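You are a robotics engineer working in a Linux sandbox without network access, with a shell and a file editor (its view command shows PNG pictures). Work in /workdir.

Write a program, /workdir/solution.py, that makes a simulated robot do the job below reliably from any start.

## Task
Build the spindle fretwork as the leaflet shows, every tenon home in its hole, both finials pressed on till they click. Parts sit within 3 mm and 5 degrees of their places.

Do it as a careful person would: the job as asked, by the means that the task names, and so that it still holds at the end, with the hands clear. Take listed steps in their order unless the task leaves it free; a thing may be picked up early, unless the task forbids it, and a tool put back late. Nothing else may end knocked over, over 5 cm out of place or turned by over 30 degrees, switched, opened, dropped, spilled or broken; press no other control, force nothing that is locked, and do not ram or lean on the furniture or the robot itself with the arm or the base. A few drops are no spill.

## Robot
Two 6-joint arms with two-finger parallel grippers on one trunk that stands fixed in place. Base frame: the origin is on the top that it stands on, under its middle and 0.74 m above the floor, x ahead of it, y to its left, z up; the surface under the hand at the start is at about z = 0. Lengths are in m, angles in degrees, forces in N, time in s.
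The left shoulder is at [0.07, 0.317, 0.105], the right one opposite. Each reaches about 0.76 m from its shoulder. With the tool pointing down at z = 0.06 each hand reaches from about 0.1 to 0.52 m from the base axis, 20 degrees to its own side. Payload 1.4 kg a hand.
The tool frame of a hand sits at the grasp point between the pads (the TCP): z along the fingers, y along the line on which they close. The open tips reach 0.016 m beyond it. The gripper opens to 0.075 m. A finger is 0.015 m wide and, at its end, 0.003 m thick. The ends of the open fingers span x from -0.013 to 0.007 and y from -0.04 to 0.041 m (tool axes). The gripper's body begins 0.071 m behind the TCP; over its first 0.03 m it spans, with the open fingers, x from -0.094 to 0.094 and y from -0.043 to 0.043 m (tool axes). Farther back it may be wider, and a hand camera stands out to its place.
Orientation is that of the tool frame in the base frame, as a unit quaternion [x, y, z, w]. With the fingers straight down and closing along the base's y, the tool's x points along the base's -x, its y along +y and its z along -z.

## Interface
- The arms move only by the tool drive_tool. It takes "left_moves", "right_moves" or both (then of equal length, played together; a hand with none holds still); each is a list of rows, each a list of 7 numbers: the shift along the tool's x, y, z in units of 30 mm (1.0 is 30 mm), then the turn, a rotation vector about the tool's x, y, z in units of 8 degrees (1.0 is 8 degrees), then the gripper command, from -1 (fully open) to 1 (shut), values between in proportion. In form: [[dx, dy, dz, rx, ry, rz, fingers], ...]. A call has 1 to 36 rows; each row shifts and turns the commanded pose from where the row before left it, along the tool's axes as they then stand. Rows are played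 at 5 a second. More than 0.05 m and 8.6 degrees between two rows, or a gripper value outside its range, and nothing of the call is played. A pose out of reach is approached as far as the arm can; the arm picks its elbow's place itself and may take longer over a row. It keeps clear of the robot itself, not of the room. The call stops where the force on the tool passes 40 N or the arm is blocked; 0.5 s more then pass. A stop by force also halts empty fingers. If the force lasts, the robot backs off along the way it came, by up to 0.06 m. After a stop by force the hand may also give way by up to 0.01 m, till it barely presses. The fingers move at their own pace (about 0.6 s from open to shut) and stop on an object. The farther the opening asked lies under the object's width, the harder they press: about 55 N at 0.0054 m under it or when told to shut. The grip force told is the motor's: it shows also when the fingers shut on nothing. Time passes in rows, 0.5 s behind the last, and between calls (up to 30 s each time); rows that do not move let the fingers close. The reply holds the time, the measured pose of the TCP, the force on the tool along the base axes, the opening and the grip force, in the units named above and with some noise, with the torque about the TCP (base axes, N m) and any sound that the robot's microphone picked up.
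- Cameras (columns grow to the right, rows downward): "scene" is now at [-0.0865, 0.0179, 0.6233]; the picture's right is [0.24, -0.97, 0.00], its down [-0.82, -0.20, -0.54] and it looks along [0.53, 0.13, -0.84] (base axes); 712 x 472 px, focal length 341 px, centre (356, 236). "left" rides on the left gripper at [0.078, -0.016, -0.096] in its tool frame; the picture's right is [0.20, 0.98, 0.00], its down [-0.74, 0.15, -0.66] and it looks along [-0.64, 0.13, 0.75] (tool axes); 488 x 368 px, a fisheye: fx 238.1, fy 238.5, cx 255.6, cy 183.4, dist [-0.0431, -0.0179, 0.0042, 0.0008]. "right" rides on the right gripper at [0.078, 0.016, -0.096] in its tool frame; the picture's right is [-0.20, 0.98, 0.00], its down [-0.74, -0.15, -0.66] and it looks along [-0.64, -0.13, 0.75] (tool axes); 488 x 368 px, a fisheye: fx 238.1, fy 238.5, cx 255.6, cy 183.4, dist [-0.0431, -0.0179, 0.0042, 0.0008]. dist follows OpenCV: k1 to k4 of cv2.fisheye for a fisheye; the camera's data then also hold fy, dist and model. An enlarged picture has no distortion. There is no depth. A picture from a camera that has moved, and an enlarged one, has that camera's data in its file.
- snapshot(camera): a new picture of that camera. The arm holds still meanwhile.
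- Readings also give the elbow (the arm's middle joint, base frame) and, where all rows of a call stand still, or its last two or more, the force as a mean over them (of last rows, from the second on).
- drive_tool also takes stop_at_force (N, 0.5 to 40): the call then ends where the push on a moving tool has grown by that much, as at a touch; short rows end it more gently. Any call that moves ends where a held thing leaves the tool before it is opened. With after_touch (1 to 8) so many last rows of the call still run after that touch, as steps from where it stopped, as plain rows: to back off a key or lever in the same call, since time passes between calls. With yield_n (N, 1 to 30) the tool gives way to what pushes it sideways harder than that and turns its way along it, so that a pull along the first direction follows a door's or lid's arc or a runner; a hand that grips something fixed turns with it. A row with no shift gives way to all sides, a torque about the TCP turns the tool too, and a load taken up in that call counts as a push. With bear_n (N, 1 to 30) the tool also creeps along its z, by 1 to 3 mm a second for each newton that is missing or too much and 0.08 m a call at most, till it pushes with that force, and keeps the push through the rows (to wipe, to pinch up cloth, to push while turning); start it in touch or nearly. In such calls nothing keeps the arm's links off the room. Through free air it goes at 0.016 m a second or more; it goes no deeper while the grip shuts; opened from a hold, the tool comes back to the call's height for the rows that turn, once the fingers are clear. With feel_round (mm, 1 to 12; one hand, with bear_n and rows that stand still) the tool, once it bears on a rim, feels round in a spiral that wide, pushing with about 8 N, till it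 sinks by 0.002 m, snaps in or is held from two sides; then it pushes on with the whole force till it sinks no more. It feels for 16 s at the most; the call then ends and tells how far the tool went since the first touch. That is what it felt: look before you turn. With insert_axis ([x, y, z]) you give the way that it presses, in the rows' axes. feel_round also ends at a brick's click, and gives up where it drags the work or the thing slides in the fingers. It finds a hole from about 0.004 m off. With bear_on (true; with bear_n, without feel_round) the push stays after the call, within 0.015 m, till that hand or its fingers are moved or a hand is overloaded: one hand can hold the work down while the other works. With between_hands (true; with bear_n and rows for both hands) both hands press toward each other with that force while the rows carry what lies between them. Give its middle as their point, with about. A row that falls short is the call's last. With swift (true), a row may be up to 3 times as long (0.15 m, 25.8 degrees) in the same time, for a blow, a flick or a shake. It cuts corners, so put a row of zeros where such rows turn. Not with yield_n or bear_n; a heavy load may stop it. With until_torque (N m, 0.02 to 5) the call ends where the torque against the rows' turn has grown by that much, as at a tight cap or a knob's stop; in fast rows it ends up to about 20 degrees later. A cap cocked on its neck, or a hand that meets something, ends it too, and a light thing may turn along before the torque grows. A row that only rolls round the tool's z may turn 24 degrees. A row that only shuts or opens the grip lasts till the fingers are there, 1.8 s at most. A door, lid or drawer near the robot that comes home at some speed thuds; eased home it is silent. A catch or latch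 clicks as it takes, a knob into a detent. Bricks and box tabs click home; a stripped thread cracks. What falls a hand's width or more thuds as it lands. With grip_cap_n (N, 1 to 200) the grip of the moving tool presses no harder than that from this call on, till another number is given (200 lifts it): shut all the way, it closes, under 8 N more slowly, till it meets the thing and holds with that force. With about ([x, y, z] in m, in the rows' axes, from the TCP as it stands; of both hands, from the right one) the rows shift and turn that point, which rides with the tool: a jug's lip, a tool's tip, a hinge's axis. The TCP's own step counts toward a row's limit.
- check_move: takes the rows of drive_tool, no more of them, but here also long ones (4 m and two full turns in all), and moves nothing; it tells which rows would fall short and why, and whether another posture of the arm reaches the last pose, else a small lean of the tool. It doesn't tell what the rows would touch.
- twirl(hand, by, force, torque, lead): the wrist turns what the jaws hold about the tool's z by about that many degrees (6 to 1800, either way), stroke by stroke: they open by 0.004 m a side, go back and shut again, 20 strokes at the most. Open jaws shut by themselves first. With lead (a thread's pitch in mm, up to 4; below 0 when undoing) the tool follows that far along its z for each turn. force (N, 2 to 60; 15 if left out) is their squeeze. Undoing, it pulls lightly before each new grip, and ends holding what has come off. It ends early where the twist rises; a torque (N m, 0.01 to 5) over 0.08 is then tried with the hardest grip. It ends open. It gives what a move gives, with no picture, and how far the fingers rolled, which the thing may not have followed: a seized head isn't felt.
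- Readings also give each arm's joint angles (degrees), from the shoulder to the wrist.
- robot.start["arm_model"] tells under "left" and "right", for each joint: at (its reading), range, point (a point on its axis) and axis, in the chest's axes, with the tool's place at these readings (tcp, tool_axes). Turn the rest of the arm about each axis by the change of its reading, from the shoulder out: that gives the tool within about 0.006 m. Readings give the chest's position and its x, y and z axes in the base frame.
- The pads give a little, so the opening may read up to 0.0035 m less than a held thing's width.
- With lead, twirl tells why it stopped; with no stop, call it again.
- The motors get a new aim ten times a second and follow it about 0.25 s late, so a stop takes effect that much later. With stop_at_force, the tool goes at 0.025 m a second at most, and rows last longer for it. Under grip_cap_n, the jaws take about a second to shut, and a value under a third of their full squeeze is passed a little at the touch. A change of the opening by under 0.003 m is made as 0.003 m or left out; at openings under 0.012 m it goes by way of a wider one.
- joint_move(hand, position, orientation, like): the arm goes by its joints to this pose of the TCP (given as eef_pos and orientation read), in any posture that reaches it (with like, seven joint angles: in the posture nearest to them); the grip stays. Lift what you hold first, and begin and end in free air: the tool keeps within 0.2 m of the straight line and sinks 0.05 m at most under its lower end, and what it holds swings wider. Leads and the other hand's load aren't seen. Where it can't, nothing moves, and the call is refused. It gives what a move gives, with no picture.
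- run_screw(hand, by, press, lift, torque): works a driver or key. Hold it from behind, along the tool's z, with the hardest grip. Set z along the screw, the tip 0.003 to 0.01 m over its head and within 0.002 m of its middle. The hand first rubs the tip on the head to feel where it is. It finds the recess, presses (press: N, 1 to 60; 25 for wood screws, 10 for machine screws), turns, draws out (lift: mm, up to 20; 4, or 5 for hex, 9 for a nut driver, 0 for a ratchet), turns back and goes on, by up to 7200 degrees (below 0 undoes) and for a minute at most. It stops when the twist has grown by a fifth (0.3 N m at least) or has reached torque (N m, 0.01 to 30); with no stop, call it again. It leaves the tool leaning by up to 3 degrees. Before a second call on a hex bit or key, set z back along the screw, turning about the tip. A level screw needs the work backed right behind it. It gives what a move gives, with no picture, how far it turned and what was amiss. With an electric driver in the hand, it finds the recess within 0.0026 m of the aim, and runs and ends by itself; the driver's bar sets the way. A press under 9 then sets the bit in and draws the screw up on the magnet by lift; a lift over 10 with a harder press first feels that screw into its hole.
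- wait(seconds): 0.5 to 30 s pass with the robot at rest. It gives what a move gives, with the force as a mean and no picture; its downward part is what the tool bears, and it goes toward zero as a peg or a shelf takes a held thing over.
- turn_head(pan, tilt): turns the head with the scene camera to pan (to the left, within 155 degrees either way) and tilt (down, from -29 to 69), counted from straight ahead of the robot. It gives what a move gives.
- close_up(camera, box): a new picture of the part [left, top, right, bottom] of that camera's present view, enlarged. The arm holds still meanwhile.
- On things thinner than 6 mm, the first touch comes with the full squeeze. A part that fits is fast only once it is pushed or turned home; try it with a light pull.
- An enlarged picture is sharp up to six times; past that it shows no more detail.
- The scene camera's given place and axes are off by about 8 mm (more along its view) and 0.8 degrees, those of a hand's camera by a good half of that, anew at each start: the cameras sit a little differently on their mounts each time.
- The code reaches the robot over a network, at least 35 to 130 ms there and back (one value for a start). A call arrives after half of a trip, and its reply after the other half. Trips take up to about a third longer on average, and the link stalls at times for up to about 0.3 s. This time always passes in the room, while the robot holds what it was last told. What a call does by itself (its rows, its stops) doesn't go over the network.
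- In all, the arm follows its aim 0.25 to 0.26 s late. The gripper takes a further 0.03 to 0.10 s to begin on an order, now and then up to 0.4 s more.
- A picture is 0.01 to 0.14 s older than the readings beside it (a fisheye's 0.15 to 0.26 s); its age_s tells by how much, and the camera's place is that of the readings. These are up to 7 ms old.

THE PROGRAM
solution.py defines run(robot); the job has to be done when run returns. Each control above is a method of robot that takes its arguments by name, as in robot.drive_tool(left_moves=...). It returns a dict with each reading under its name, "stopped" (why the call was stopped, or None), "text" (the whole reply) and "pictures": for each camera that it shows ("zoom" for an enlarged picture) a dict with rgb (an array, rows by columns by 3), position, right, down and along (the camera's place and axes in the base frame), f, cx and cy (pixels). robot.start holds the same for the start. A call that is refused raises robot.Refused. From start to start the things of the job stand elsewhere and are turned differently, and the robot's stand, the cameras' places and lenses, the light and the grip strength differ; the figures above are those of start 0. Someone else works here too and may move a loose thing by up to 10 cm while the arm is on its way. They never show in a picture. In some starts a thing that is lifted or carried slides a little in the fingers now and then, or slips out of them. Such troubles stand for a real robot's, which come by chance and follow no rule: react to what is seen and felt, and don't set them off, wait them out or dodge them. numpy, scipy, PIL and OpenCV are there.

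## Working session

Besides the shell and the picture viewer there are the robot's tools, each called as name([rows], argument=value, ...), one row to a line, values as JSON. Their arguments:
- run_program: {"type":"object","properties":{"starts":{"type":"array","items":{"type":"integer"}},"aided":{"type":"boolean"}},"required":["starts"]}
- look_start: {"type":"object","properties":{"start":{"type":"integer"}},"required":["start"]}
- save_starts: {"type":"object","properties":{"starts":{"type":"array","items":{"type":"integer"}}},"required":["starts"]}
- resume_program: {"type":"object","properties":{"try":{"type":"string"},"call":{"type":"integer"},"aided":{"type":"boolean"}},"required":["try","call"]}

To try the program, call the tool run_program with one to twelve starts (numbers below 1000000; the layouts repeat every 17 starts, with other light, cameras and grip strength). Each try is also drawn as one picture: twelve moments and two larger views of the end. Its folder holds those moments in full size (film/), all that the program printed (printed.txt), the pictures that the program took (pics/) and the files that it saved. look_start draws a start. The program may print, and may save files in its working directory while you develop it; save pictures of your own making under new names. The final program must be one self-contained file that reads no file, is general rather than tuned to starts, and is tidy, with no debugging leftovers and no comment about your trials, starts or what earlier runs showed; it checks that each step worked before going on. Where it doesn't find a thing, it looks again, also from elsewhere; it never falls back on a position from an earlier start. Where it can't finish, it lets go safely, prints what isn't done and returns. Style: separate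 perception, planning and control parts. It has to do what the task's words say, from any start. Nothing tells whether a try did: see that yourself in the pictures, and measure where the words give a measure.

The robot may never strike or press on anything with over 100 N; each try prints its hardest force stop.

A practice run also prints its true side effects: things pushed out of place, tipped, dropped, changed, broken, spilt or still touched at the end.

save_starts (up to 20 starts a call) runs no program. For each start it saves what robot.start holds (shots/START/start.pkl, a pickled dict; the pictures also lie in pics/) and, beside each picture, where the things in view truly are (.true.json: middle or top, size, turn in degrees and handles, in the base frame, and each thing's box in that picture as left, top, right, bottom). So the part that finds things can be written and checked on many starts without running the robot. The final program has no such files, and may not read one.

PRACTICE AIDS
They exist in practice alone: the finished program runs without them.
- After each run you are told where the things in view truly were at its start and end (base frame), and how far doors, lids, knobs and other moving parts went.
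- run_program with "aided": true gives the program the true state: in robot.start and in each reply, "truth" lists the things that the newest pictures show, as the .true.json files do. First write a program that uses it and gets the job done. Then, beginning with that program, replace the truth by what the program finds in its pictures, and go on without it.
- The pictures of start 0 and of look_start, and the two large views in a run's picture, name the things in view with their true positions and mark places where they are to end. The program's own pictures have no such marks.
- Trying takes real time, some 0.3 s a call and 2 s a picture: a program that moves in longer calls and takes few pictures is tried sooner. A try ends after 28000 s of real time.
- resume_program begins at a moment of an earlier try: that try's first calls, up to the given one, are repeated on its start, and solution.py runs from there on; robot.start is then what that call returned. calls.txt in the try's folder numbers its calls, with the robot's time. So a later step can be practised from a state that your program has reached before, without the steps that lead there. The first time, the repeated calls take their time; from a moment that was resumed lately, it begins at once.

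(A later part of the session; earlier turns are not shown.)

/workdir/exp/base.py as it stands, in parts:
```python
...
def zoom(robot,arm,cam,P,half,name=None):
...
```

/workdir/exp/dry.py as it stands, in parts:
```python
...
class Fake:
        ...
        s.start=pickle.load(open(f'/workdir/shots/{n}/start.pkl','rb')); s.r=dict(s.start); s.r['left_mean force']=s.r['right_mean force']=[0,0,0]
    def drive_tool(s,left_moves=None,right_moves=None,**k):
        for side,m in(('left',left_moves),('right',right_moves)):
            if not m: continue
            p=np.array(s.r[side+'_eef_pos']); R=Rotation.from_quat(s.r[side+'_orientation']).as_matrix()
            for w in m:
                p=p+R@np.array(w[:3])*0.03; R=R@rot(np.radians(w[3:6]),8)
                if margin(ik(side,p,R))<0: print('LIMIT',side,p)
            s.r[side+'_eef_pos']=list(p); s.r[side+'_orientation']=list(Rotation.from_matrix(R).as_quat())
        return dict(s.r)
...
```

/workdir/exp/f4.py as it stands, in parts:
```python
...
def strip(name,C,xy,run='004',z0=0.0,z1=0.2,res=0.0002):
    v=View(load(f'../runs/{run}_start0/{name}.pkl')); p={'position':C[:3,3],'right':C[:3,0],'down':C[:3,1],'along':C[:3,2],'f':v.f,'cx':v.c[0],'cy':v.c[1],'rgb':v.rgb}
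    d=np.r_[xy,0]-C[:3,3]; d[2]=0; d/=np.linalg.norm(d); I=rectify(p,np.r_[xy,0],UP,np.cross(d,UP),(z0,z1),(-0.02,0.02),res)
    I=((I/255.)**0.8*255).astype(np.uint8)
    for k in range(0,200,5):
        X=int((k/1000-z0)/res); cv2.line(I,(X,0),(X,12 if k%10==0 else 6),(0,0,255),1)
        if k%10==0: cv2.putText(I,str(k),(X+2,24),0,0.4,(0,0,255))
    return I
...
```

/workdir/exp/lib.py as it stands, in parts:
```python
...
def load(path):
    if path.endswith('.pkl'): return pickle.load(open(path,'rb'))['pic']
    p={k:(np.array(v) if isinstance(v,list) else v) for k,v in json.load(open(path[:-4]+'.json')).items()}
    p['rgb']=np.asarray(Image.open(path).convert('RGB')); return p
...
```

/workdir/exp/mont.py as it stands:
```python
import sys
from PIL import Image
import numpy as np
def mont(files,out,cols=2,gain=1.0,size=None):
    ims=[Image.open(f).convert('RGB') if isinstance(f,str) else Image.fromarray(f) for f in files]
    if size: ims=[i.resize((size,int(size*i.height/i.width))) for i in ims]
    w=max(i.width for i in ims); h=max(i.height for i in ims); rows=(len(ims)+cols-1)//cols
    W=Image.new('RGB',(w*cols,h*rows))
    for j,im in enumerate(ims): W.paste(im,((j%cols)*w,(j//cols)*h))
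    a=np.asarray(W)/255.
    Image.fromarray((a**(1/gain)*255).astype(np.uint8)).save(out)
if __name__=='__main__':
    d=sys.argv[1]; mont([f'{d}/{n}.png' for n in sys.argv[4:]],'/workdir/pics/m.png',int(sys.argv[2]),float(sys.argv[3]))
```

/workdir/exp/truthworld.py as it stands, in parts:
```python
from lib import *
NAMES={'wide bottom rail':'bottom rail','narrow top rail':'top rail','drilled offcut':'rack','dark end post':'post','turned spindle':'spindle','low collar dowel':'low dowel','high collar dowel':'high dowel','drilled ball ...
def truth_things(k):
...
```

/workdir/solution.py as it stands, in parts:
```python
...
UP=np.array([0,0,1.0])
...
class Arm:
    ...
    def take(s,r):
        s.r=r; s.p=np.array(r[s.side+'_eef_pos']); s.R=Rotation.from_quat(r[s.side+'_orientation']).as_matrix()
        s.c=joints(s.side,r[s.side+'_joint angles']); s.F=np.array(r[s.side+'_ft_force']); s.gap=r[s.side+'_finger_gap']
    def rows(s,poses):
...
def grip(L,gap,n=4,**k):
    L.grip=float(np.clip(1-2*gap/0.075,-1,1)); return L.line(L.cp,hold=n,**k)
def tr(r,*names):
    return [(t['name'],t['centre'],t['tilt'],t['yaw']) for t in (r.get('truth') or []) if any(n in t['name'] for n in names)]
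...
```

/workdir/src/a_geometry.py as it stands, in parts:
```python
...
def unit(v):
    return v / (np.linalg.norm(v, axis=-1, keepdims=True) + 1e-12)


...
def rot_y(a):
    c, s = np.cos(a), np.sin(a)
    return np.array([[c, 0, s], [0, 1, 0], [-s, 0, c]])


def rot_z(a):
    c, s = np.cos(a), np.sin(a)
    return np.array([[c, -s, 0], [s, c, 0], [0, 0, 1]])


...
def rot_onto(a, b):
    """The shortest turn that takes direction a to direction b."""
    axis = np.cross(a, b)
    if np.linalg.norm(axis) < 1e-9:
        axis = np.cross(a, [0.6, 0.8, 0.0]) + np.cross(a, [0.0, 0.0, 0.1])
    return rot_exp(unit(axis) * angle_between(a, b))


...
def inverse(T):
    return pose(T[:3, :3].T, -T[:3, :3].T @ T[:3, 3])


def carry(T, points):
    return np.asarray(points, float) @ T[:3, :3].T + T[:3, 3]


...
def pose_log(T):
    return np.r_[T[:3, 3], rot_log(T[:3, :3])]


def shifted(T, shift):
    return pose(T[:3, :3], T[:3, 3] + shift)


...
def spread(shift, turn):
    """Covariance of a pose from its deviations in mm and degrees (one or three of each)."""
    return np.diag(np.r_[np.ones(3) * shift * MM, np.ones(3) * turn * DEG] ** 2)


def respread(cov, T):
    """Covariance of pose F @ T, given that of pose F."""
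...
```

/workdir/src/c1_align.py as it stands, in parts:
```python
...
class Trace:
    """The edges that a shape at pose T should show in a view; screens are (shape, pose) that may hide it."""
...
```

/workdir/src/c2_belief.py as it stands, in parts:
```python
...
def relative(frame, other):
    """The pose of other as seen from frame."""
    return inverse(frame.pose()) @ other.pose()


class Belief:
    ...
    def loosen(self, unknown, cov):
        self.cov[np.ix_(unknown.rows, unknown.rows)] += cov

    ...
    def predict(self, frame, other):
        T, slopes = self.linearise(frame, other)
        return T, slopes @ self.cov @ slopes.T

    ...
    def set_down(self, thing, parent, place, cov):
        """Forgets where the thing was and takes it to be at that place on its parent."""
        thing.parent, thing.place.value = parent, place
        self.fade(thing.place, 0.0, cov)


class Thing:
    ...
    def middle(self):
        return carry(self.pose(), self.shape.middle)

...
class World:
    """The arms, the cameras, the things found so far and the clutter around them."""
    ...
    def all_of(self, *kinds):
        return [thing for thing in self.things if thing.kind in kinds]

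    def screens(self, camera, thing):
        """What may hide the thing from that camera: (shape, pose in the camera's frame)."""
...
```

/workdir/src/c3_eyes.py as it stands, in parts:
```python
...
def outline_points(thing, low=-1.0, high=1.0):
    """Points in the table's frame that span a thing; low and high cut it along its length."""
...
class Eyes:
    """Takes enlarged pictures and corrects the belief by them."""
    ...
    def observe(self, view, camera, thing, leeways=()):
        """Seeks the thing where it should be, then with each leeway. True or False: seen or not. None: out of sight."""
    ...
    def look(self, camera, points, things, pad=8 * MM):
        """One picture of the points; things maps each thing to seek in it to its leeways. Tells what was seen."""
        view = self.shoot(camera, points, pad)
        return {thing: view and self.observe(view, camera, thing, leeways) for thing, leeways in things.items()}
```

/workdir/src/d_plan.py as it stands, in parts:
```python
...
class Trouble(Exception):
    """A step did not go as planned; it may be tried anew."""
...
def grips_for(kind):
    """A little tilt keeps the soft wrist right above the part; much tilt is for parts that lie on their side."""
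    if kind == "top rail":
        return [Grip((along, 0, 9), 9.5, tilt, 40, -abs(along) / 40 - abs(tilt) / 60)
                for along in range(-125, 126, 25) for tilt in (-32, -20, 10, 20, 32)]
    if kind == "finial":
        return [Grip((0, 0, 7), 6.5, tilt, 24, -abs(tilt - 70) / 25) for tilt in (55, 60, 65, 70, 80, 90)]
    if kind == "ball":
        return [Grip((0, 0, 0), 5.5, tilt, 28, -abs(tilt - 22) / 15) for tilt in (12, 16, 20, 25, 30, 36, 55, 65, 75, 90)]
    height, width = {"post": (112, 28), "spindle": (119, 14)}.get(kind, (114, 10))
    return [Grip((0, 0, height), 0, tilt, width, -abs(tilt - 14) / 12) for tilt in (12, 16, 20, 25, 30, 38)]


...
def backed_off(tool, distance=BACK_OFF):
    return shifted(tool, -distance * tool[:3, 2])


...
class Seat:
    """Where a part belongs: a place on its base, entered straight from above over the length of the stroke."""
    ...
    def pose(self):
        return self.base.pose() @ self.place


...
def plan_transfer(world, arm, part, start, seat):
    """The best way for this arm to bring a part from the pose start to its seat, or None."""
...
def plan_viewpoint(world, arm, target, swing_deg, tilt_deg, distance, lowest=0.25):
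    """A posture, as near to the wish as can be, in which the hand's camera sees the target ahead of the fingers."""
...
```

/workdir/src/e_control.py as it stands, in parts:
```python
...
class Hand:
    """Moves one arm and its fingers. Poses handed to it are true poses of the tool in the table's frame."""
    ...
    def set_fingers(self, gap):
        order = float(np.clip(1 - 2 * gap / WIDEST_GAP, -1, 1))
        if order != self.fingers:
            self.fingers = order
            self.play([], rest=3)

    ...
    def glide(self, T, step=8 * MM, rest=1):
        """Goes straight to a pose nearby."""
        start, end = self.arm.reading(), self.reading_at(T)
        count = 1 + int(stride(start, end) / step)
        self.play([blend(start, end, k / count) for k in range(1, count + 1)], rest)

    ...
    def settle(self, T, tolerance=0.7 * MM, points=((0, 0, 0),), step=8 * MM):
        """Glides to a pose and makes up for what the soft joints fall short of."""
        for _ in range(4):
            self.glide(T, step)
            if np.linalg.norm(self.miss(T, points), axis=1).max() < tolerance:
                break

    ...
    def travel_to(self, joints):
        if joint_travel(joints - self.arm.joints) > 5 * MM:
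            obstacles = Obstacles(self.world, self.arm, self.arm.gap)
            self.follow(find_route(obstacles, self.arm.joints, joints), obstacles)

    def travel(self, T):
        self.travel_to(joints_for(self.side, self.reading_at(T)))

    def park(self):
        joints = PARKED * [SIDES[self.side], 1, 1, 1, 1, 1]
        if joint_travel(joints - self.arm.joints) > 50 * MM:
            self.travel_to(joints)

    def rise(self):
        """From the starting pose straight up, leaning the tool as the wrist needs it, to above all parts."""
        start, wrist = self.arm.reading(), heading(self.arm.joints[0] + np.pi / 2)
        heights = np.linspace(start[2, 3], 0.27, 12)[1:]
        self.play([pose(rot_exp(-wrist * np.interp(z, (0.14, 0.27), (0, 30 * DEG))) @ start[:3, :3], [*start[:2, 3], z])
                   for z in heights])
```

```bash
cd /workdir; cat > src/f_job.py <<'EOF'


# ======================================================================================
# The job
# ======================================================================================

ROD_HOLES = ((1, "post"), (7, "post"), (3, "spindle"), (5, "spindle"), (2, "low dowel"), (6, "low dowel"), (4, "high dowel"))
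COLLARS = {"low dowel": 30, "high dowel": 72}
IN_HOLE = spread((0.2, 0.2, 0.1), (0.2, 0.2, 0.01))


def on_table(thing, shift, turn):
    """The covariance of a thing that may have been slid (mm) and turned (degrees) on the table."""
    R = thing.pose()[:3, :3]
    return respread(spread((shift, shift, 0), (0, 0, turn)), pose(R, -R @ thing.shape.middle))


def in_fingers(thing, shift, turn):
    """The covariance of a held thing that may have slid (mm) and swivelled (degrees) between the pads."""
    return respread(spread((shift, 0.05 * shift, shift), (0.1 * turn, turn, 0.1 * turn)), thing.place.value)


class Handling:
    """Takes parts up and seats them, watching them all the way."""

    def __init__(self, robot):
        self.world = World(robot.start)
        self.belief, self.eyes = self.world.belief, Eyes(robot, self.world)
        self.hands = {side: Hand(robot, self.world, side) for side in SIDES}
        self.scene = self.world.cameras["scene"]

    def wide_view(self, hand):
        return self.eyes.shoot_box(hand.camera, hand.camera.size * (0.22, 0), hand.camera.size * (0.82, 0.66))

    def learn_arm(self, hand):
        """Finds the errors of an arm and its camera by looking at the rails and racks from several sides."""
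        bars = self.world.all_of("bottom rail") + self.world.all_of("top rail") + self.world.all_of("rack")
        wishes = [(0, 0, 35, 0.4), (0, 35, 45, 0.3), (2, 35, 45, 0.3), (1, -30, 30, 0.3), (3, -30, 45, 0.3), (0, -35, 55, 0.3)]
        for number, swing, tilt, distance in wishes:
            target = bars[number].middle()
            joints = plan_viewpoint(self.world, hand.arm, target, swing, tilt, distance)
            if joints is not None:
                hand.travel_to(joints)
                view = self.wide_view(hand)
                for bar in sorted(bars, key=lambda bar: np.linalg.norm(bar.middle() - target)):
                    self.eyes.observe(view, hand.camera, bar)

    def sight_loose(self, hand, part):
        """Checks on a part that is about to be taken."""
        base = part if part.parent is TABLE else part.parent
        things = {base: [on_table(base, 2, 2), on_table(base, 8, 6)]}
        things.setdefault(part, [spread(1, 2)])
        if not self.eyes.look(hand.camera, outline_points(part), things, 15 * MM)[part]:
            raise Trouble("the %s is not where it was" % part.kind)

    def pick(self, hand, part, plan):
        held = inverse(part.pose()) @ plan.take
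        hand.set_fingers(plan.grip.opening)
        hand.travel(backed_off(plan.take))
        self.sight_loose(hand, part)
        hand.glide(backed_off(part.pose() @ held, 18 * MM))
        self.sight_loose(hand, part)
        hand.settle(part.pose() @ held, 1 * MM, step=5 * MM)
        hand.set_fingers(0)
        if not -4.5 * MM < hand.arm.gap - plan.grip.width < 1.5 * MM:
            raise Trouble("the fingers missed the %s" % part.kind)
        base = part.parent
        self.belief.set_down(part, hand.arm, inverse(held), np.zeros((6, 6)))
        self.belief.loosen(part.place, respread(spread((1.5, 0.4, 1.5), (0.7, 2, 0.7)), part.place.value))
        hand.glide(shifted(hand.arm.pose(), 30 * MM * UP), 5 * MM)
        if base is not TABLE:
            self.belief.loosen(base.place, on_table(base, 1, 0.5))
        self.sight_held(hand, part)

    def sight_held(self, hand, part, others=None):
        things = {part: [in_fingers(part, 3, 3), in_fingers(part, 10, 8)], **(others or {})}
        seen = self.eyes.look(hand.camera, outline_points(part), things, 15 * MM)
        if not seen[part]:
            raise Trouble("the %s is not in the fingers as it should be" % part.kind)

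    def tool_for(self, hand, part, seat, height, like):
        """The tool's pose, turned as little as can be from like, that has the held part at a height above its seat."""
        held, goal = relative(hand.arm, part), seat.pose() @ pose(p=height * UP)
        R = like[:3, :3] @ held[:3, :3]
        R = rot_onto(R[:, 2], goal[:3, 2]) @ R
        if isinstance(part.shape, Bar):
            R = rot_onto(R[:, 0], goal[:3, 0] * np.sign(R[:, 0] @ goal[:3, 0])) @ R
        return pose(R, goal[:3, 3]) @ inverse(held)

    def seat_rod(self, hand, part, seat, plan):
        rail, tip = seat.base, np.array([[0, 0, part.shape.low]])
        aim = lambda height: self.tool_for(hand, part, seat, height, plan.leave)
        hand.travel(aim(seat.stroke + 2 * HOVER))
        for attempt in range(5):
            self.belief.loosen(part.place, in_fingers(part, 0.3, 0.3))
            self.sight_held(hand, part, {rail: [on_table(rail, 3, 2)]})
            miss = carry(relative(seat, part), tip[0])
            print("  tip", miss / MM, "sd", np.sqrt(np.diag(respread(self.belief.predict(seat, part)[1], pose(p=tip[0]))))[:3] / MM)
            if attempt and np.hypot(*miss[:2]) < 0.7 * MM:
                break
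            hand.settle(aim(seat.stroke + 4 * MM), 0.4 * MM, carry(part.place.value, tip))
        for height in (seat.stroke - 5 * MM, 0):
            hand.glide(aim(height), 3 * MM)
            print("  down", carry(relative(seat, part), tip[0]) / MM, hand.reply[hand.side + "_ft_force"])
        self.sight_held(hand, part, {rail: [on_table(rail, 3, 2)]})
        print("  seated", pose_log(relative(seat, part))[:3] / MM)
        hand.set_fingers(plan.grip.opening)
        self.belief.set_down(part, rail, seat.place, IN_HOLE)
        self.belief.loosen(rail.place, on_table(rail, 1, 0.5))
        hand.glide(backed_off(hand.arm.pose()))
        print("  after", self.eyes.look(hand.camera, outline_points(part), {rail: [on_table(rail, 3, 2)], part: [spread(1, 2)]}, 20 * MM).values())
        print("  lean", pose_log(relative(seat, part)) / np.repeat([MM, DEG], 3))
EOF
cat > exp/dev.py <<'EOF'


# ---- dev wrapper ----
import pickle, time, base64, zlib
np.set_printoptions(precision=2,suppress=True,linewidth=170)
NAMES={'wide bottom rail':'bottom rail','narrow top rail':'top rail','drilled offcut':'rack','dark end post':'post','turned spindle':'spindle','low collar dowel':'low dowel','high collar dowel':'high dowel','drilled ball':'ball','acorn finial':'finial'}
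class Spy:
    calls=0; truth=None; pics=0; cur=None
    def __init__(s,robot): s._r=robot; s.start=robot.start; s.Refused=robot.Refused; Spy.truth=robot.start.get('truth')
    def __getattr__(s,n):
        f=getattr(s._r,n)
        def g(**k):
            r=f(**k); Spy.calls+=1
            if r.get('truth'): Spy.truth=r['truth']
            extra=[l for l in r['text'].split('\n') if l.strip() and not l.startswith(('left_','right_','chest','head','left j','right j','clock'))]
            if n=='drive_tool' and (r['stopped'] or any(w in r['text'].lower() for w in ('sound','click','thud','hear'))): print('   !! call',Spy.calls,extra)
            return r
        return g
def _flush():
    if Spy.cur is not None:
        n,img,txt,_=Spy.cur
        for i,t in enumerate(txt): cv2.putText(img,t,(3,12+13*i),0,0.42,(255,255,255),1,cv2.LINE_AA)
        cv2.imwrite('ov%04d.jpg'%n,img[...,::-1],[1,88]); Spy.cur=None
_shoot=Eyes.shoot_box
def shoot_box(self,camera,low,high):
    _flush(); v=_shoot(self,camera,low,high); Spy.pics+=1
    Spy.cur=(Spy.calls,((np.clip(v.rgb,0,255)/255.)**0.75*255).astype(np.uint8).copy(),['#%d %s f%d'%(Spy.calls,camera.name,v.focal)],v); return v
Eyes.shoot_box=shoot_box
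_fit=Eyes.fit
def fit(self,view,camera,thing,leeway=None):
    f=_fit(self,view,camera,thing,leeway)
    if f.edges>=25:
        d=pose_log(inverse(relative(camera,thing))@f.T); ok=f.quality>GOOD_FIT and f.surprise<25
        t='%s%s q%.2f n%d s%.0f d%.1f/%.1f'%(thing.kind,'' if leeway is None else '+',f.quality,f.edges,f.surprise,np.linalg.norm(d[:3]+np.cross(d[3:],thing.shape.middle))/MM,np.linalg.norm(d[3:])/DEG)
        print('    #%d %s %s%s'%(Spy.calls,camera.name[0],t,'' if ok else ' NO'))
        if Spy.cur and Spy.cur[3] is view:
            Spy.cur[2].append(t); tr=Trace(view,thing.shape,f.T,self.world.screens(camera,thing))
            for q in tr.pixels: cv2.circle(Spy.cur[1],tuple(np.round(q*16).astype(int)),11,(0,255,0) if ok else (255,0,0),-1,cv2.LINE_AA,4)
    return f
Eyes.fit=fit
def truth_init(w,truth):
    th=[]
    for t in {(t['name'],tuple(t['centre'])):t for t in truth if t['name'] in NAMES}.values():
        kind=NAMES[t['name']]; R=rot_z(t['yaw']*DEG)
        if kind=='finial': R=R@rot_y(90*DEG)
        th.append((kind,pose(R,np.array(t['centre'])-R@SHAPES[kind].middle)))
    for sel in (lambda y:y>0.2,lambda y:y<0.2):
        rods=sorted([(kd,T) for kd,T in th if kd in RODS and sel(T[1,3])],key=lambda o:o[1][0,3])
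        d=unit(rods[-1][1][:3,3]-rods[0][1][:3,3]); R=rot_z(np.arctan2(d[1],d[0]))
        rack=w.add('rack',TABLE,pose(R,(rods[0][1][:3,3]+0.099*d)*[1,1,0]),spread((2,2,.05),(.02,.02,1)))
        for j,(kd,T) in enumerate(rods): w.add(kd,rack,pose(p=SHAPES['rack'].holes[j]),IN_HOLE)
    for kd,T in th:
        if kd not in RODS:
            if kd!='finial': T[2,3]=-getattr(SHAPES[kd],'low',0)
            t=w.add(kd,TABLE,T,spread(.05,.02 if 'rail' in kd else 0.5)); w.belief.loosen(t.place,on_table(t,2,1 if 'rail' in kd else 30 if kd=='finial' else 0))
def show_truth(*kinds):
    print('   truth',[(NAMES[t['name']],t['centre'],t['tilt'],t['yaw']) for t in Spy.truth or [] if NAMES.get(t['name']) in kinds])
def show_cal(w,side):
    a=w.arms[side]; c=w.cameras[side]; sd=np.sqrt(np.diag(w.belief.cov))
    print('   cal',side,'off',a.offsets.value/DEG,sd[a.offsets.rows]/DEG,'mount',pose_log(inverse(c.told)@c.mount.value)/np.repeat([MM,DEG],3),sd[c.mount.rows][:3]/MM)
def checkpoint(name,obj):
    for c in obj['world'].cameras.values(): c.lens={k:v for k,v in c.lens.items() if k!='rgb'}
    pickle.dump(obj,open('cp_%s_%d.pkl'%(name,Spy.calls),'wb')); print('CHECKPOINT',name,Spy.calls)
EOF
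cat > exp/e10.py <<'EOF'
def run(robot):
    robot=Spy(robot); H=Handling(robot); w=H.world; truth_init(w,Spy.truth); t0=time.process_time()
    try:
        for h in H.hands.values(): h.rise()
        for h in H.hands.values(): h.park()
        L=H.hands['left']; H.learn_arm(L); show_cal(w,'left')
        rail=w.all_of('bottom rail')[0]
        for hole,kind in ROD_HOLES:
            seat=Seat('hole %d'%hole,kind,rail,pose(p=rail.shape.holes[hole-1]),19)
            plans=[(plan_transfer(w,L.arm,p,p.pose(),seat),p) for p in w.all_of(kind) if p.parent is not rail]
            plan,part=max([p for p in plans if p[0]],key=lambda p:p[0].merit)
            print('ROD',hole,kind,'tilt',round(180-np.degrees(np.arctan2(plan.grip.tool[0,2],plan.grip.tool[2,2]))),'call',Spy.calls)
            H.pick(L,part,plan); print('  gap',L.arm.gap,'inhand',pose_log(inverse(part.pose())@L.arm.pose()@inverse(plan.grip.tool))[:3]/MM)
            H.seat_rod(L,part,seat,plan); show_truth(kind,'bottom rail')
        show_cal(w,'left')
    except Trouble as t: print('TROUBLE',t)
    _flush(); print('cpu',time.process_time()-t0,'pics',Spy.pics,'calls',Spy.calls)
EOF
cat > exp/mk.sh <<'EOF'
#!/bin/sh
# mk.sh eN : src + dev wrapper + experiment -> solution.py
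cd /workdir; cat src/[a-z]*.py exp/dev.py > solution.py; for f in "$@"; do cat exp/$f.py >> solution.py; done; python3 -m py_compile solution.py
EOF
exp/mk.sh e10; cat exp/dry.py; python3 -c "
import pickle
s=pickle.load(open('/workdir/shots/0/start.pkl','rb')); print({k:v for k,v in s.items() if k not in('pictures','arm_model','text')}); print({k:v for k,v in s['pictures']['left'].items() if k!='rgb'})"
```

```text
# dry run of an experiment script against an ideal robot: checks IK and typos
import pickle,numpy as np,os,sys,tempfile
from base import *
class Fake:
    class Refused(Exception): pass
    def __init__(s,n=0):
        s.start=pickle.load(open(f'/workdir/shots/{n}/start.pkl','rb')); s.r=dict(s.start); s.r['left_mean force']=s.r['right_mean force']=[0,0,0]
    def drive_tool(s,left_moves=None,right_moves=None,**k):
        for side,m in(('left',left_moves),('right',right_moves)):
            if not m: continue
            p=np.array(s.r[side+'_eef_pos']); R=Rotation.from_quat(s.r[side+'_orientation']).as_matrix()
            for w in m:
                p=p+R@np.array(w[:3])*0.03; R=R@rot(np.radians(w[3:6]),8)
                if margin(ik(side,p,R))<0: print('LIMIT',side,p)
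            s.r[side+'_eef_pos']=list(p); s.r[side+'_orientation']=list(Rotation.from_matrix(R).as_quat())
        return dict(s.r)
    def close_up(s,camera,box): return {'stopped':None,'text':'','pictures':{'zoom':s.start['pictures'][camera]}}
    def snapshot(s,camera): return dict(s.r)
    def wait(s,seconds): return dict(s.r)
os.chdir(tempfile.mkdtemp()); g={}; exec(open('/workdir/solution.py').read(),g); 
import io,contextlib
b=io.StringIO()
with contextlib.redirect_stdout(b): g['run'](Fake())
print('dry ok',[l for l in b.getvalue().split('\n') if 'LIMIT' in l][:5])
{'stopped': None, 'clock': 0.0, 'left_eef_pos': [0.159, 0.5383, 0.1386], 'left_orientation': [-0.002, 1.0, 0.003, 0.0], 'left_ft_force': [0.9, -0.6, -0.8], 'left_wrist_torque': [-0.01, -0.05, -0.01], 'left_finger_gap': 0.0751, 'left_grip_force': 0.1, 'left_joint angles': [-59.0, 1.1, 0.0, 100.4, 78.3, 90.2, -58.8], 'left_elbow': [0.0731, 0.3208, 0.3688], 'right_eef_pos': [0.3987, -0.2982, 0.1308], 'right_orientation': [0.001, 1.0, 0.002, 0.001], 'right_ft_force': [-0.3, 0.5, -0.4], 'right_wrist_torque': [-0.01, 0.01, 0.0], 'right_finger_gap': 0.0751, 'right_grip_force': 0.0, 'right_joint angles': [0.2, 24.9, 0.0, 72.8, 82.2, 89.8, 0.3], 'right_elbow': [0.191, -0.3, 0.3439], 'chest position': [-0.0, 0.0001, 0.105], 'chest axes': [[1.0, 0.0, 0.0], [0.0, 1.0, 0.0], [0.0, 0.0, 1.0]], 'head pan, tilt': [13.7, 57.0]}
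{'position': array([0.081 , 0.5219, 0.2349]), 'right': array([-0.2063,  0.9785,  0.0031]), 'down': array([0.7384, 0.1537, 0.6567]), 'along': array([ 0.642 ,  0.1378, -0.7542]), 'f': 238.1, 'cx': 255.6, 'cy': 183.4, 'fy': 238.5, 'dist': array([-0.0431, -0.0179,  0.0042,  0.0008]), 'model': 'fisheye', 'age_s': 0.201}
```

run_program(starts=[0], aided=true)

```text
start 0: the program ran to its end; ended at 255 s after 177 calls; force stops 0; side effects: none; picture: runs/008_start0/film.png
truly, at the start (base frame, m): wide bottom rail middle [0.311, 0.213, 0.012], turned -89.0 degrees; dark end post middle [0.305, 0.436, 0.097], turned -91.0 degrees; low collar dowel middle [0.186, -0.058, 0.088], turned -87.0 degrees; turned spindle middle [0.437, 0.434, 0.088], turned -91.0 degrees; high collar dowel middle [0.318, -0.051, 0.088], turned -87.0 degrees; turned spindle middle [0.252, -0.055, 0.088], turned -87.0 degrees; low collar dowel middle [0.24, 0.437, 0.088], turned -91.0 degrees; dark end post middle [0.371, 0.435, 0.097], turned -91.0 degrees; drilled ball middle [0.473, 0.51, 0.013], turned 109.0 degrees; drilled ball middle [0.324, -0.166, 0.013], turned 67.0 degrees; drilled ball middle [0.162, 0.085, 0.013], turned 66.0 degrees; narrow top rail middle [0.465, 0.184, 0.009], turned -84.0 degrees; acorn finial middle [0.207, 0.026, 0.012], turned 179.0 degrees; acorn finial middle [0.397, 0.111, 0.012], turned 74.0 degrees; red twenty amp breaker middle [0.38, -0.275, 0.033], turned -90.0 degrees; yellow twenty five amp breaker middle [0.38, -0.33, 0.033], turned -90.0 degrees
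truly, at the end (base frame, m): wide bottom rail middle [0.311, 0.213, 0.012], turned -89.0 degrees; dark end post middle [0.313, 0.063, 0.095], turned -159.0 degrees; low collar dowel middle [0.312, 0.113, 0.086], turned -49.0 degrees; turned spindle middle [0.31, 0.263, 0.086], turned -117.0 degrees; high collar dowel middle [0.31, 0.213, 0.086], turned -60.0 degrees; turned spindle middle [0.312, 0.163, 0.086], turned -67.0 degrees; low collar dowel middle [0.309, 0.313, 0.086], turned -131.0 degrees; dark end post middle [0.308, 0.363, 0.095], turned -99.0 degrees; drilled ball middle [0.473, 0.51, 0.013], turned 109.0 degrees; drilled ball middle [0.324, -0.166, 0.013], turned 67.0 degrees; drilled ball middle [0.162, 0.085, 0.013], turned 66.0 degrees; narrow top rail middle [0.465, 0.184, 0.009], turned -84.0 degrees; acorn finial middle [0.207, 0.026, 0.012], turned 179.0 degrees; acorn finial middle [0.397, 0.111, 0.012], turned 74.0 degrees; drilled offcut middle [0.338, 0.436, 0.013], turned -91.0 degrees; drilled offcut middle [0.285, -0.053, 0.013], turned -87.0 degrees
truly, parts that move: lift crank wheel turns from 0 (shut) to 2880 (open) degrees: -0 at the start, -0 to -0 on the way, -0 at the end
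 low dowel q0.84 n226 s8 d1.3/0.5
    #133 l rack q0.91 n122 s10 d1.8/0.4
    #133 l low dowel q0.84 n222 s3 d0.6/0.2
    #137 l low dowel q0.71 n186 s2 d1.9/0.7
  gap 0.0086 inhand [ 0.44  0.8  -1.56]
    #139 l low dowel q0.74 n184 s1 d0.4/0.1
    #139 l bottom rail q0.98 n54 s1 d1.1/0.3
  tip [-1.7  -1.25 15.15] sd [0.19 0.25 0.5 ]
    #142 l low dowel q0.77 n183 s0 d0.2/0.1
    #142 l bottom rail q0.98 n58 s2 d0.6/0.1
  tip [-0.19  0.24  3.34] sd [0.16 0.24 0.43]
  down [-0.38 -0.71 -4.86] [0.4, -1.3, 1.4]
  down [  0.98  -0.09 -17.99] [0.6, -0.5, 1.1]
    #145 l low dowel q0.73 n169 s1 d0.1/0.1
    #145 l bottom rail q0.97 n66 s5 d1.2/0.2
  seated [0.17 0.63 1.43]
    #148 l bottom rail q0.97 n76 s1 d0.6/0.3
    #148 l low dowel q0.84 n208 s3 d0.7/0.4
  after dict_values([True, True])
  lean [ 0.01  0.15  0.02 -0.18 -0.18 -0.  ]
   truth [('bottom rail', [0.311, 0.213, 0.012], 0, -89.0), ('low dowel', [0.312, 0.113, 0.086], 0, -49.0), ('low dowel', [0.309, 0.313, 0.086], 0, -131.0)]
ROD 4 high dowel tilt 20 call 148
    #150 l rack q0.89 n126 s7 d2.1/0.5
    #150 l high dowel q0.90 n226 s3 d1.1/0.4
    #152 l rack q0.93 n121 s6 d1.1/0.3
    #152 l high dowel q0.91 n222 s4 d1.1/0.2
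    #158 l high dowel q0.81 n179 s2 d1.7/0.7
  gap 0.0088 inhand [-0.14  0.82  0.26]
    #160 l high dowel q0.79 n181 s2 d0.6/0.1
    #160 l bottom rail q0.99 n40 s3 d1.9/0.2
  tip [ 0.23 -0.19 15.03] sd [0.31 0.27 0.69]
    #164 l high dowel q0.81 n181 s1 d0.4/0.1
    #164 l bottom rail q0.98 n40 s3 d0.7/0.3
  tip [-0.31  0.77  4.25] sd [0.27 0.26 0.6 ]
    #166 l high dowel q0.83 n180 s0 d0.2/0.1
    #166 l bottom rail q0.98 n41 s1 d0.3/0.2
  tip [-0.36  0.6   4.49] sd [0.26 0.24 0.56]
    #171 l high dowel q0.82 n179 s2 d0.7/0.1
    #171 l bottom rail q0.98 n42 s1 d0.3/0.2
  tip [-0.35  0.27  4.98] sd [0.26 0.25 0.55]
  down [ 0.46  0.27 -4.54] [0.9, -1.1, 1.5]
  down [  0.18   0.37 -19.34] [-0.5, 0.7, -1.0]
    #174 l high dowel q0.83 n163 s2 d0.5/0.1
    #174 l bottom rail q0.95 n53 s6 d0.4/0.6
  seated [0.47 0.8  0.15]
    #177 l bottom rail q0.94 n68 s2 d0.7/0.3
    #177 l high dowel q0.86 n206 s4 d0.8/0.5
  after dict_values([True, True])
  lean [ 0.01  0.08  0.02 -0.29  0.09 -0.  ]
   truth [('bottom rail', [0.311, 0.213, 0.012], 0, -89.0), ('high dowel', [0.31, 0.213, 0.086], 0, -60.0)]
   cal left off [-0.46 -0.01 -0.53 -0.77 -1.   -2.2 ] [0.24 0.18 0.27 0.25 0.2  0.33] mount [-0.9  -1.56  1.21 -0.12 -0.07 -0.04] [0.6  0.58 0.51]
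cpu 8.830438863 pics 57 calls 177
```

```bash
cd /workdir; head -75 runs/008_start0/printed.txt; grep -c NO runs/008_start0/printed.txt; ls runs/008_start0 | head -30; python3 - <<'EOF'
import sys,glob; sys.path.insert(0,'exp')
from mont import mont
f=sorted(glob.glob('runs/008_start0/ov*.jpg')); mont(f[:12],'pics/m.png',4,size=440)
EOF
```

```text
    #6 l top rail q0.91 n157 s3 d11.0/2.2
    #6 l bottom rail q0.98 n133 s6 d2.8/0.9
    #6 l rack q0.90 n27 s0 d1.4/0.5
    #6 l rack q0.96 n38 s1 d1.5/0.4
    #8 l rack q0.88 n80 s6 d3.9/0.3
    #8 l bottom rail q0.90 n80 s2 d0.6/0.2
    #8 l top rail q0.93 n70 s3 d0.9/0.1
   cal left off [-0.06 -0.79 -0.25 -0.38 -0.76 -1.71] [0.72 0.8  1.01 0.82 0.54 0.69] mount [-1.22 -0.3   2.98  0.    0.07  0.  ] [2.66 2.37 4.23]
ROD 1 post tilt 16 call 8
    #11 l rack q0.95 n79 s2 d1.1/0.4
    #11 l post q0.90 n254 s4 d1.1/0.2
    #13 l rack q0.95 n75 s1 d0.8/0.1
    #13 l post q0.89 n244 s3 d0.9/0.1
    #17 l post q0.86 n210 s0 d1.1/0.3
  gap 0.0266 inhand [-0.39 -0.11 -0.27]
    #19 l post q0.84 n206 s1 d0.2/0.1
    #19 l bottom rail q0.99 n48 s1 d1.0/0.2
  tip [-0.72 -0.28 14.55] sd [0.25 0.19 0.48]
    #24 l post q0.87 n204 s0 d0.1/0.1
    #24 l bottom rail q0.98 n54 s3 d0.8/0.2
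  tip [-0.29  0.17  3.44] sd [0.23 0.17 0.37]
  down [ 0.27 -0.6  -4.36] [0.3, 0.7, 0.5]
  down [  0.03  -0.53 -19.05] [-0.4, 0.4, 1.6]
    #27 l post q0.85 n201 s0 d0.1/0.0
    #27 l bottom rail q0.98 n62 s0 d0.1/0.1
  seated [ 0.09 -0.2  -0.26]
    #30 l bottom rail q0.98 n70 s1 d1.0/0.2
    #30 l post q0.79 n238 s3 d0.6/0.3
  after dict_values([True, True])
  lean [ 0.13 -0.15 -0.04 -0.15  0.13  0.  ]
   truth [('bottom rail', [0.311, 0.213, 0.012], 0, -89.0), ('post', [0.305, 0.436, 0.097], 0, -91.0), ('post', [0.308, 0.363, 0.095], 0, -99.0)]
ROD 7 post tilt 16 call 30
    #32 l rack q0.90 n125 s2 d1.4/0.3
    #32 l post q0.84 n254 s3 d0.9/0.2
    #34 l rack q0.86 n118 s1 d0.3/0.1
    #34 l post q0.84 n240 s1 d0.4/0.1
    #38 l post q0.86 n210 s1 d0.8/0.6
  gap 0.0266 inhand [ 0.3  -0.87 -0.37]
    #40 l post q0.87 n210 s0 d0.3/0.1
    #40 l bottom rail q0.95 n52 s5 d1.3/0.5
  tip [ 0.4  -1.91 12.91] sd [0.21 0.23 0.44]
    #45 l post q0.87 n211 s1 d0.4/0.1
    #45 l bottom rail q0.97 n53 s1 d0.4/0.1
  tip [1.52 0.57 4.77] sd [0.2  0.2  0.37]
    #50 l post q0.85 n212 s0 d0.2/0.1
    #50 l bottom rail q0.97 n51 s4 d0.8/0.2
  tip [ 0.53 -0.69  4.34] sd [0.2  0.19 0.33]
    #55 l post q0.83 n212 s0 d0.1/0.0
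    #55 l bottom rail q0.96 n49 s1 d0.3/0.1
  tip [-0.27 -0.5   3.31] sd [0.2  0.19 0.32]
  down [-0.06 -0.08 -4.65] [-1.1, -0.4, 0.6]
  down [ -0.5   -0.23 -18.45] [2.4, -1.1, 3.9]
    #58 l post q0.80 n212 s0 d0.1/0.1
    #58 l bottom rail q0.98 n57 s0 d0.1/0.1
  seated [-0.59 -0.02  0.4 ]
    #61 l bottom rail q0.98 n67 s1 d0.3/0.2
    #61 l post q0.82 n238 s3 d0.7/0.3
  after dict_values([True, True])
  lean [-0.23  0.06 -0.03 -0.16  0.04  0.  ]
   truth [('bottom rail', [0.311, 0.213, 0.012], 0, -89.0), ('post', [0.313, 0.063, 0.095], 0, -159.0), ('post', [0.308, 0.363, 0.095], 0, -99.0)]
ROD 3 spindle tilt 16 call 61
    #64 l rack q0.97 n68 s1 d1.2/0.1
    #64 l spindle q0.88 n224 s5 d0.8/0.6
    #66 l rack q0.97 n63 s0 d0.1/0.1
    #66 l spindle q0.86 n218 s3 d0.2/0.3
    #71 l spindle q0.74 n205 s2 d1.3/0.9
  gap 0.0155 inhand [ 0.69 -1.4  -0.72]
    #73 l spindle q0.81 n203 s1 d0.4/0.1
    #73 l bottom rail q1.00 n85 s2 d0.7/0.3
  tip [-2.22  0.94 14.51] sd [0.21 0.15 0.33]
    #78 l spindle q0.84 n205 s2 d0.1/0.2
    #78 l bottom rail q1.00 n81 s1 d0.2/0.3
  tip [0.73 0.69 4.09] sd [0.2  0.14 0.3 ]
    #80 l spindle q0.82 n205 s1 d0.2/0.1
    #80 l bottom rail q1.00 n81 s2 d0.4/0.2
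0
calls.txt
film
film.png
ov0006.jpg
ov0008.jpg
ov0011.jpg
ov0013.jpg
ov0017.jpg
ov0019.jpg
ov0024.jpg
ov0027.jpg
ov0030.jpg
ov0032.jpg
ov0034.jpg
ov0038.jpg
ov0040.jpg
ov0045.jpg
ov0050.jpg
ov0055.jpg
ov0058.jpg
ov0061.jpg
ov0064.jpg
ov0066.jpg
ov0071.jpg
ov0073.jpg
ov0078.jpg
ov0080.jpg
ov0083.jpg
ov0086.jpg
ov0088.jpg
```

View /workdir/pics/m.png

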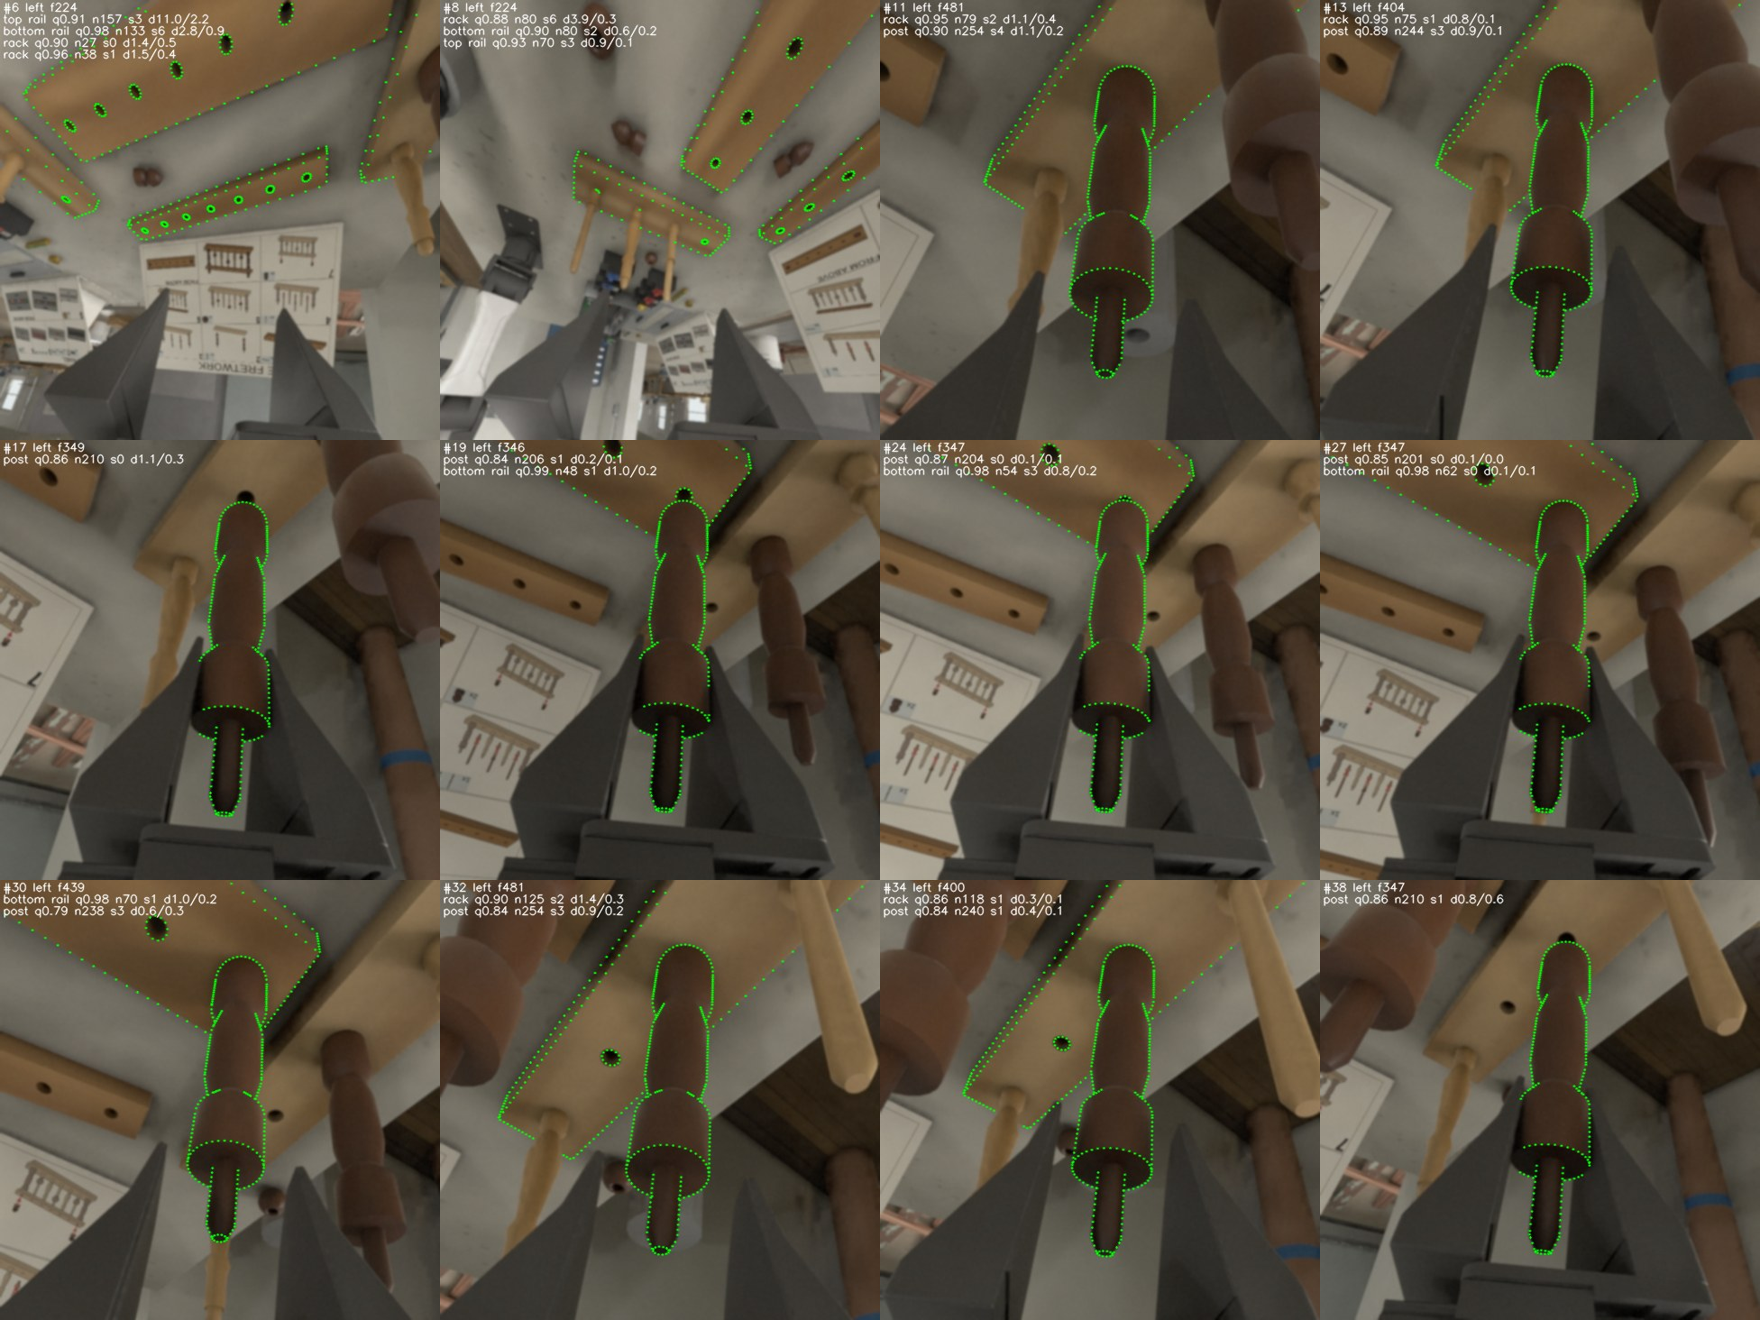

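```bash
cd /workdir; head -12 runs/008_start0/calls.txt | cut -c1-250; ls runs/008_start0/pics | head; python3 - <<'EOF'
import json,glob,re,numpy as np,cv2
L=[l for l in open('/workdir/runs/008_start0/calls.txt') if 'close_up' in l]
J=sorted(glob.glob('/workdir/runs/008_start0/pics/*zoom.json'))
K=np.array([[238.1,0,255.6],[0,238.5,183.4],[0,0,1]]); D=np.array([-0.0431,-0.0179,0.0042,0.0008])
for l,j in list(zip(L,J))[:8]:
    p=json.load(open(j)); b=[float(x) for x in re.findall(r'-?\d+\.?\d*',l[l.index('box'):])[:4]]
    pts=np.array([[x,y] for x in np.linspace(b[0],b[2],3) for y in np.linspace(b[1],b[3],3)])
    u=cv2.fisheye.undistortPoints(pts[None],K,D)[0]
    print(np.round(b),p['f'],(np.array([0,488,0,488])-[p['cx'],p['cx'],p['cy'],p['cy']])/p['f'],u[:,0].min(),u[:,0].max(),u[:,1].min(),u[:,1].max())
EOF
```

```text
1 3.0 s drive_tool
2 6.0 s drive_tool
3 10.6 s drive_tool
4 16.1 s drive_tool
5 21.8 s drive_tool
6 21.9 s close_up
7 25.0 s drive_tool
8 25.1 s close_up
9 27.0 s drive_tool
10 32.1 s drive_tool
11 32.2 s close_up
12 34.0 s drive_tool
000_left.json
000_left.png
000_right.json
000_right.png
000_scene.json
000_scene.png
009_zoom.json
009_zoom.png
011_zoom.json
011_zoom.pngTraceback (most recent call last):
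  File "<stdin>", line 6, in <module>
ValueError: substring not found
```

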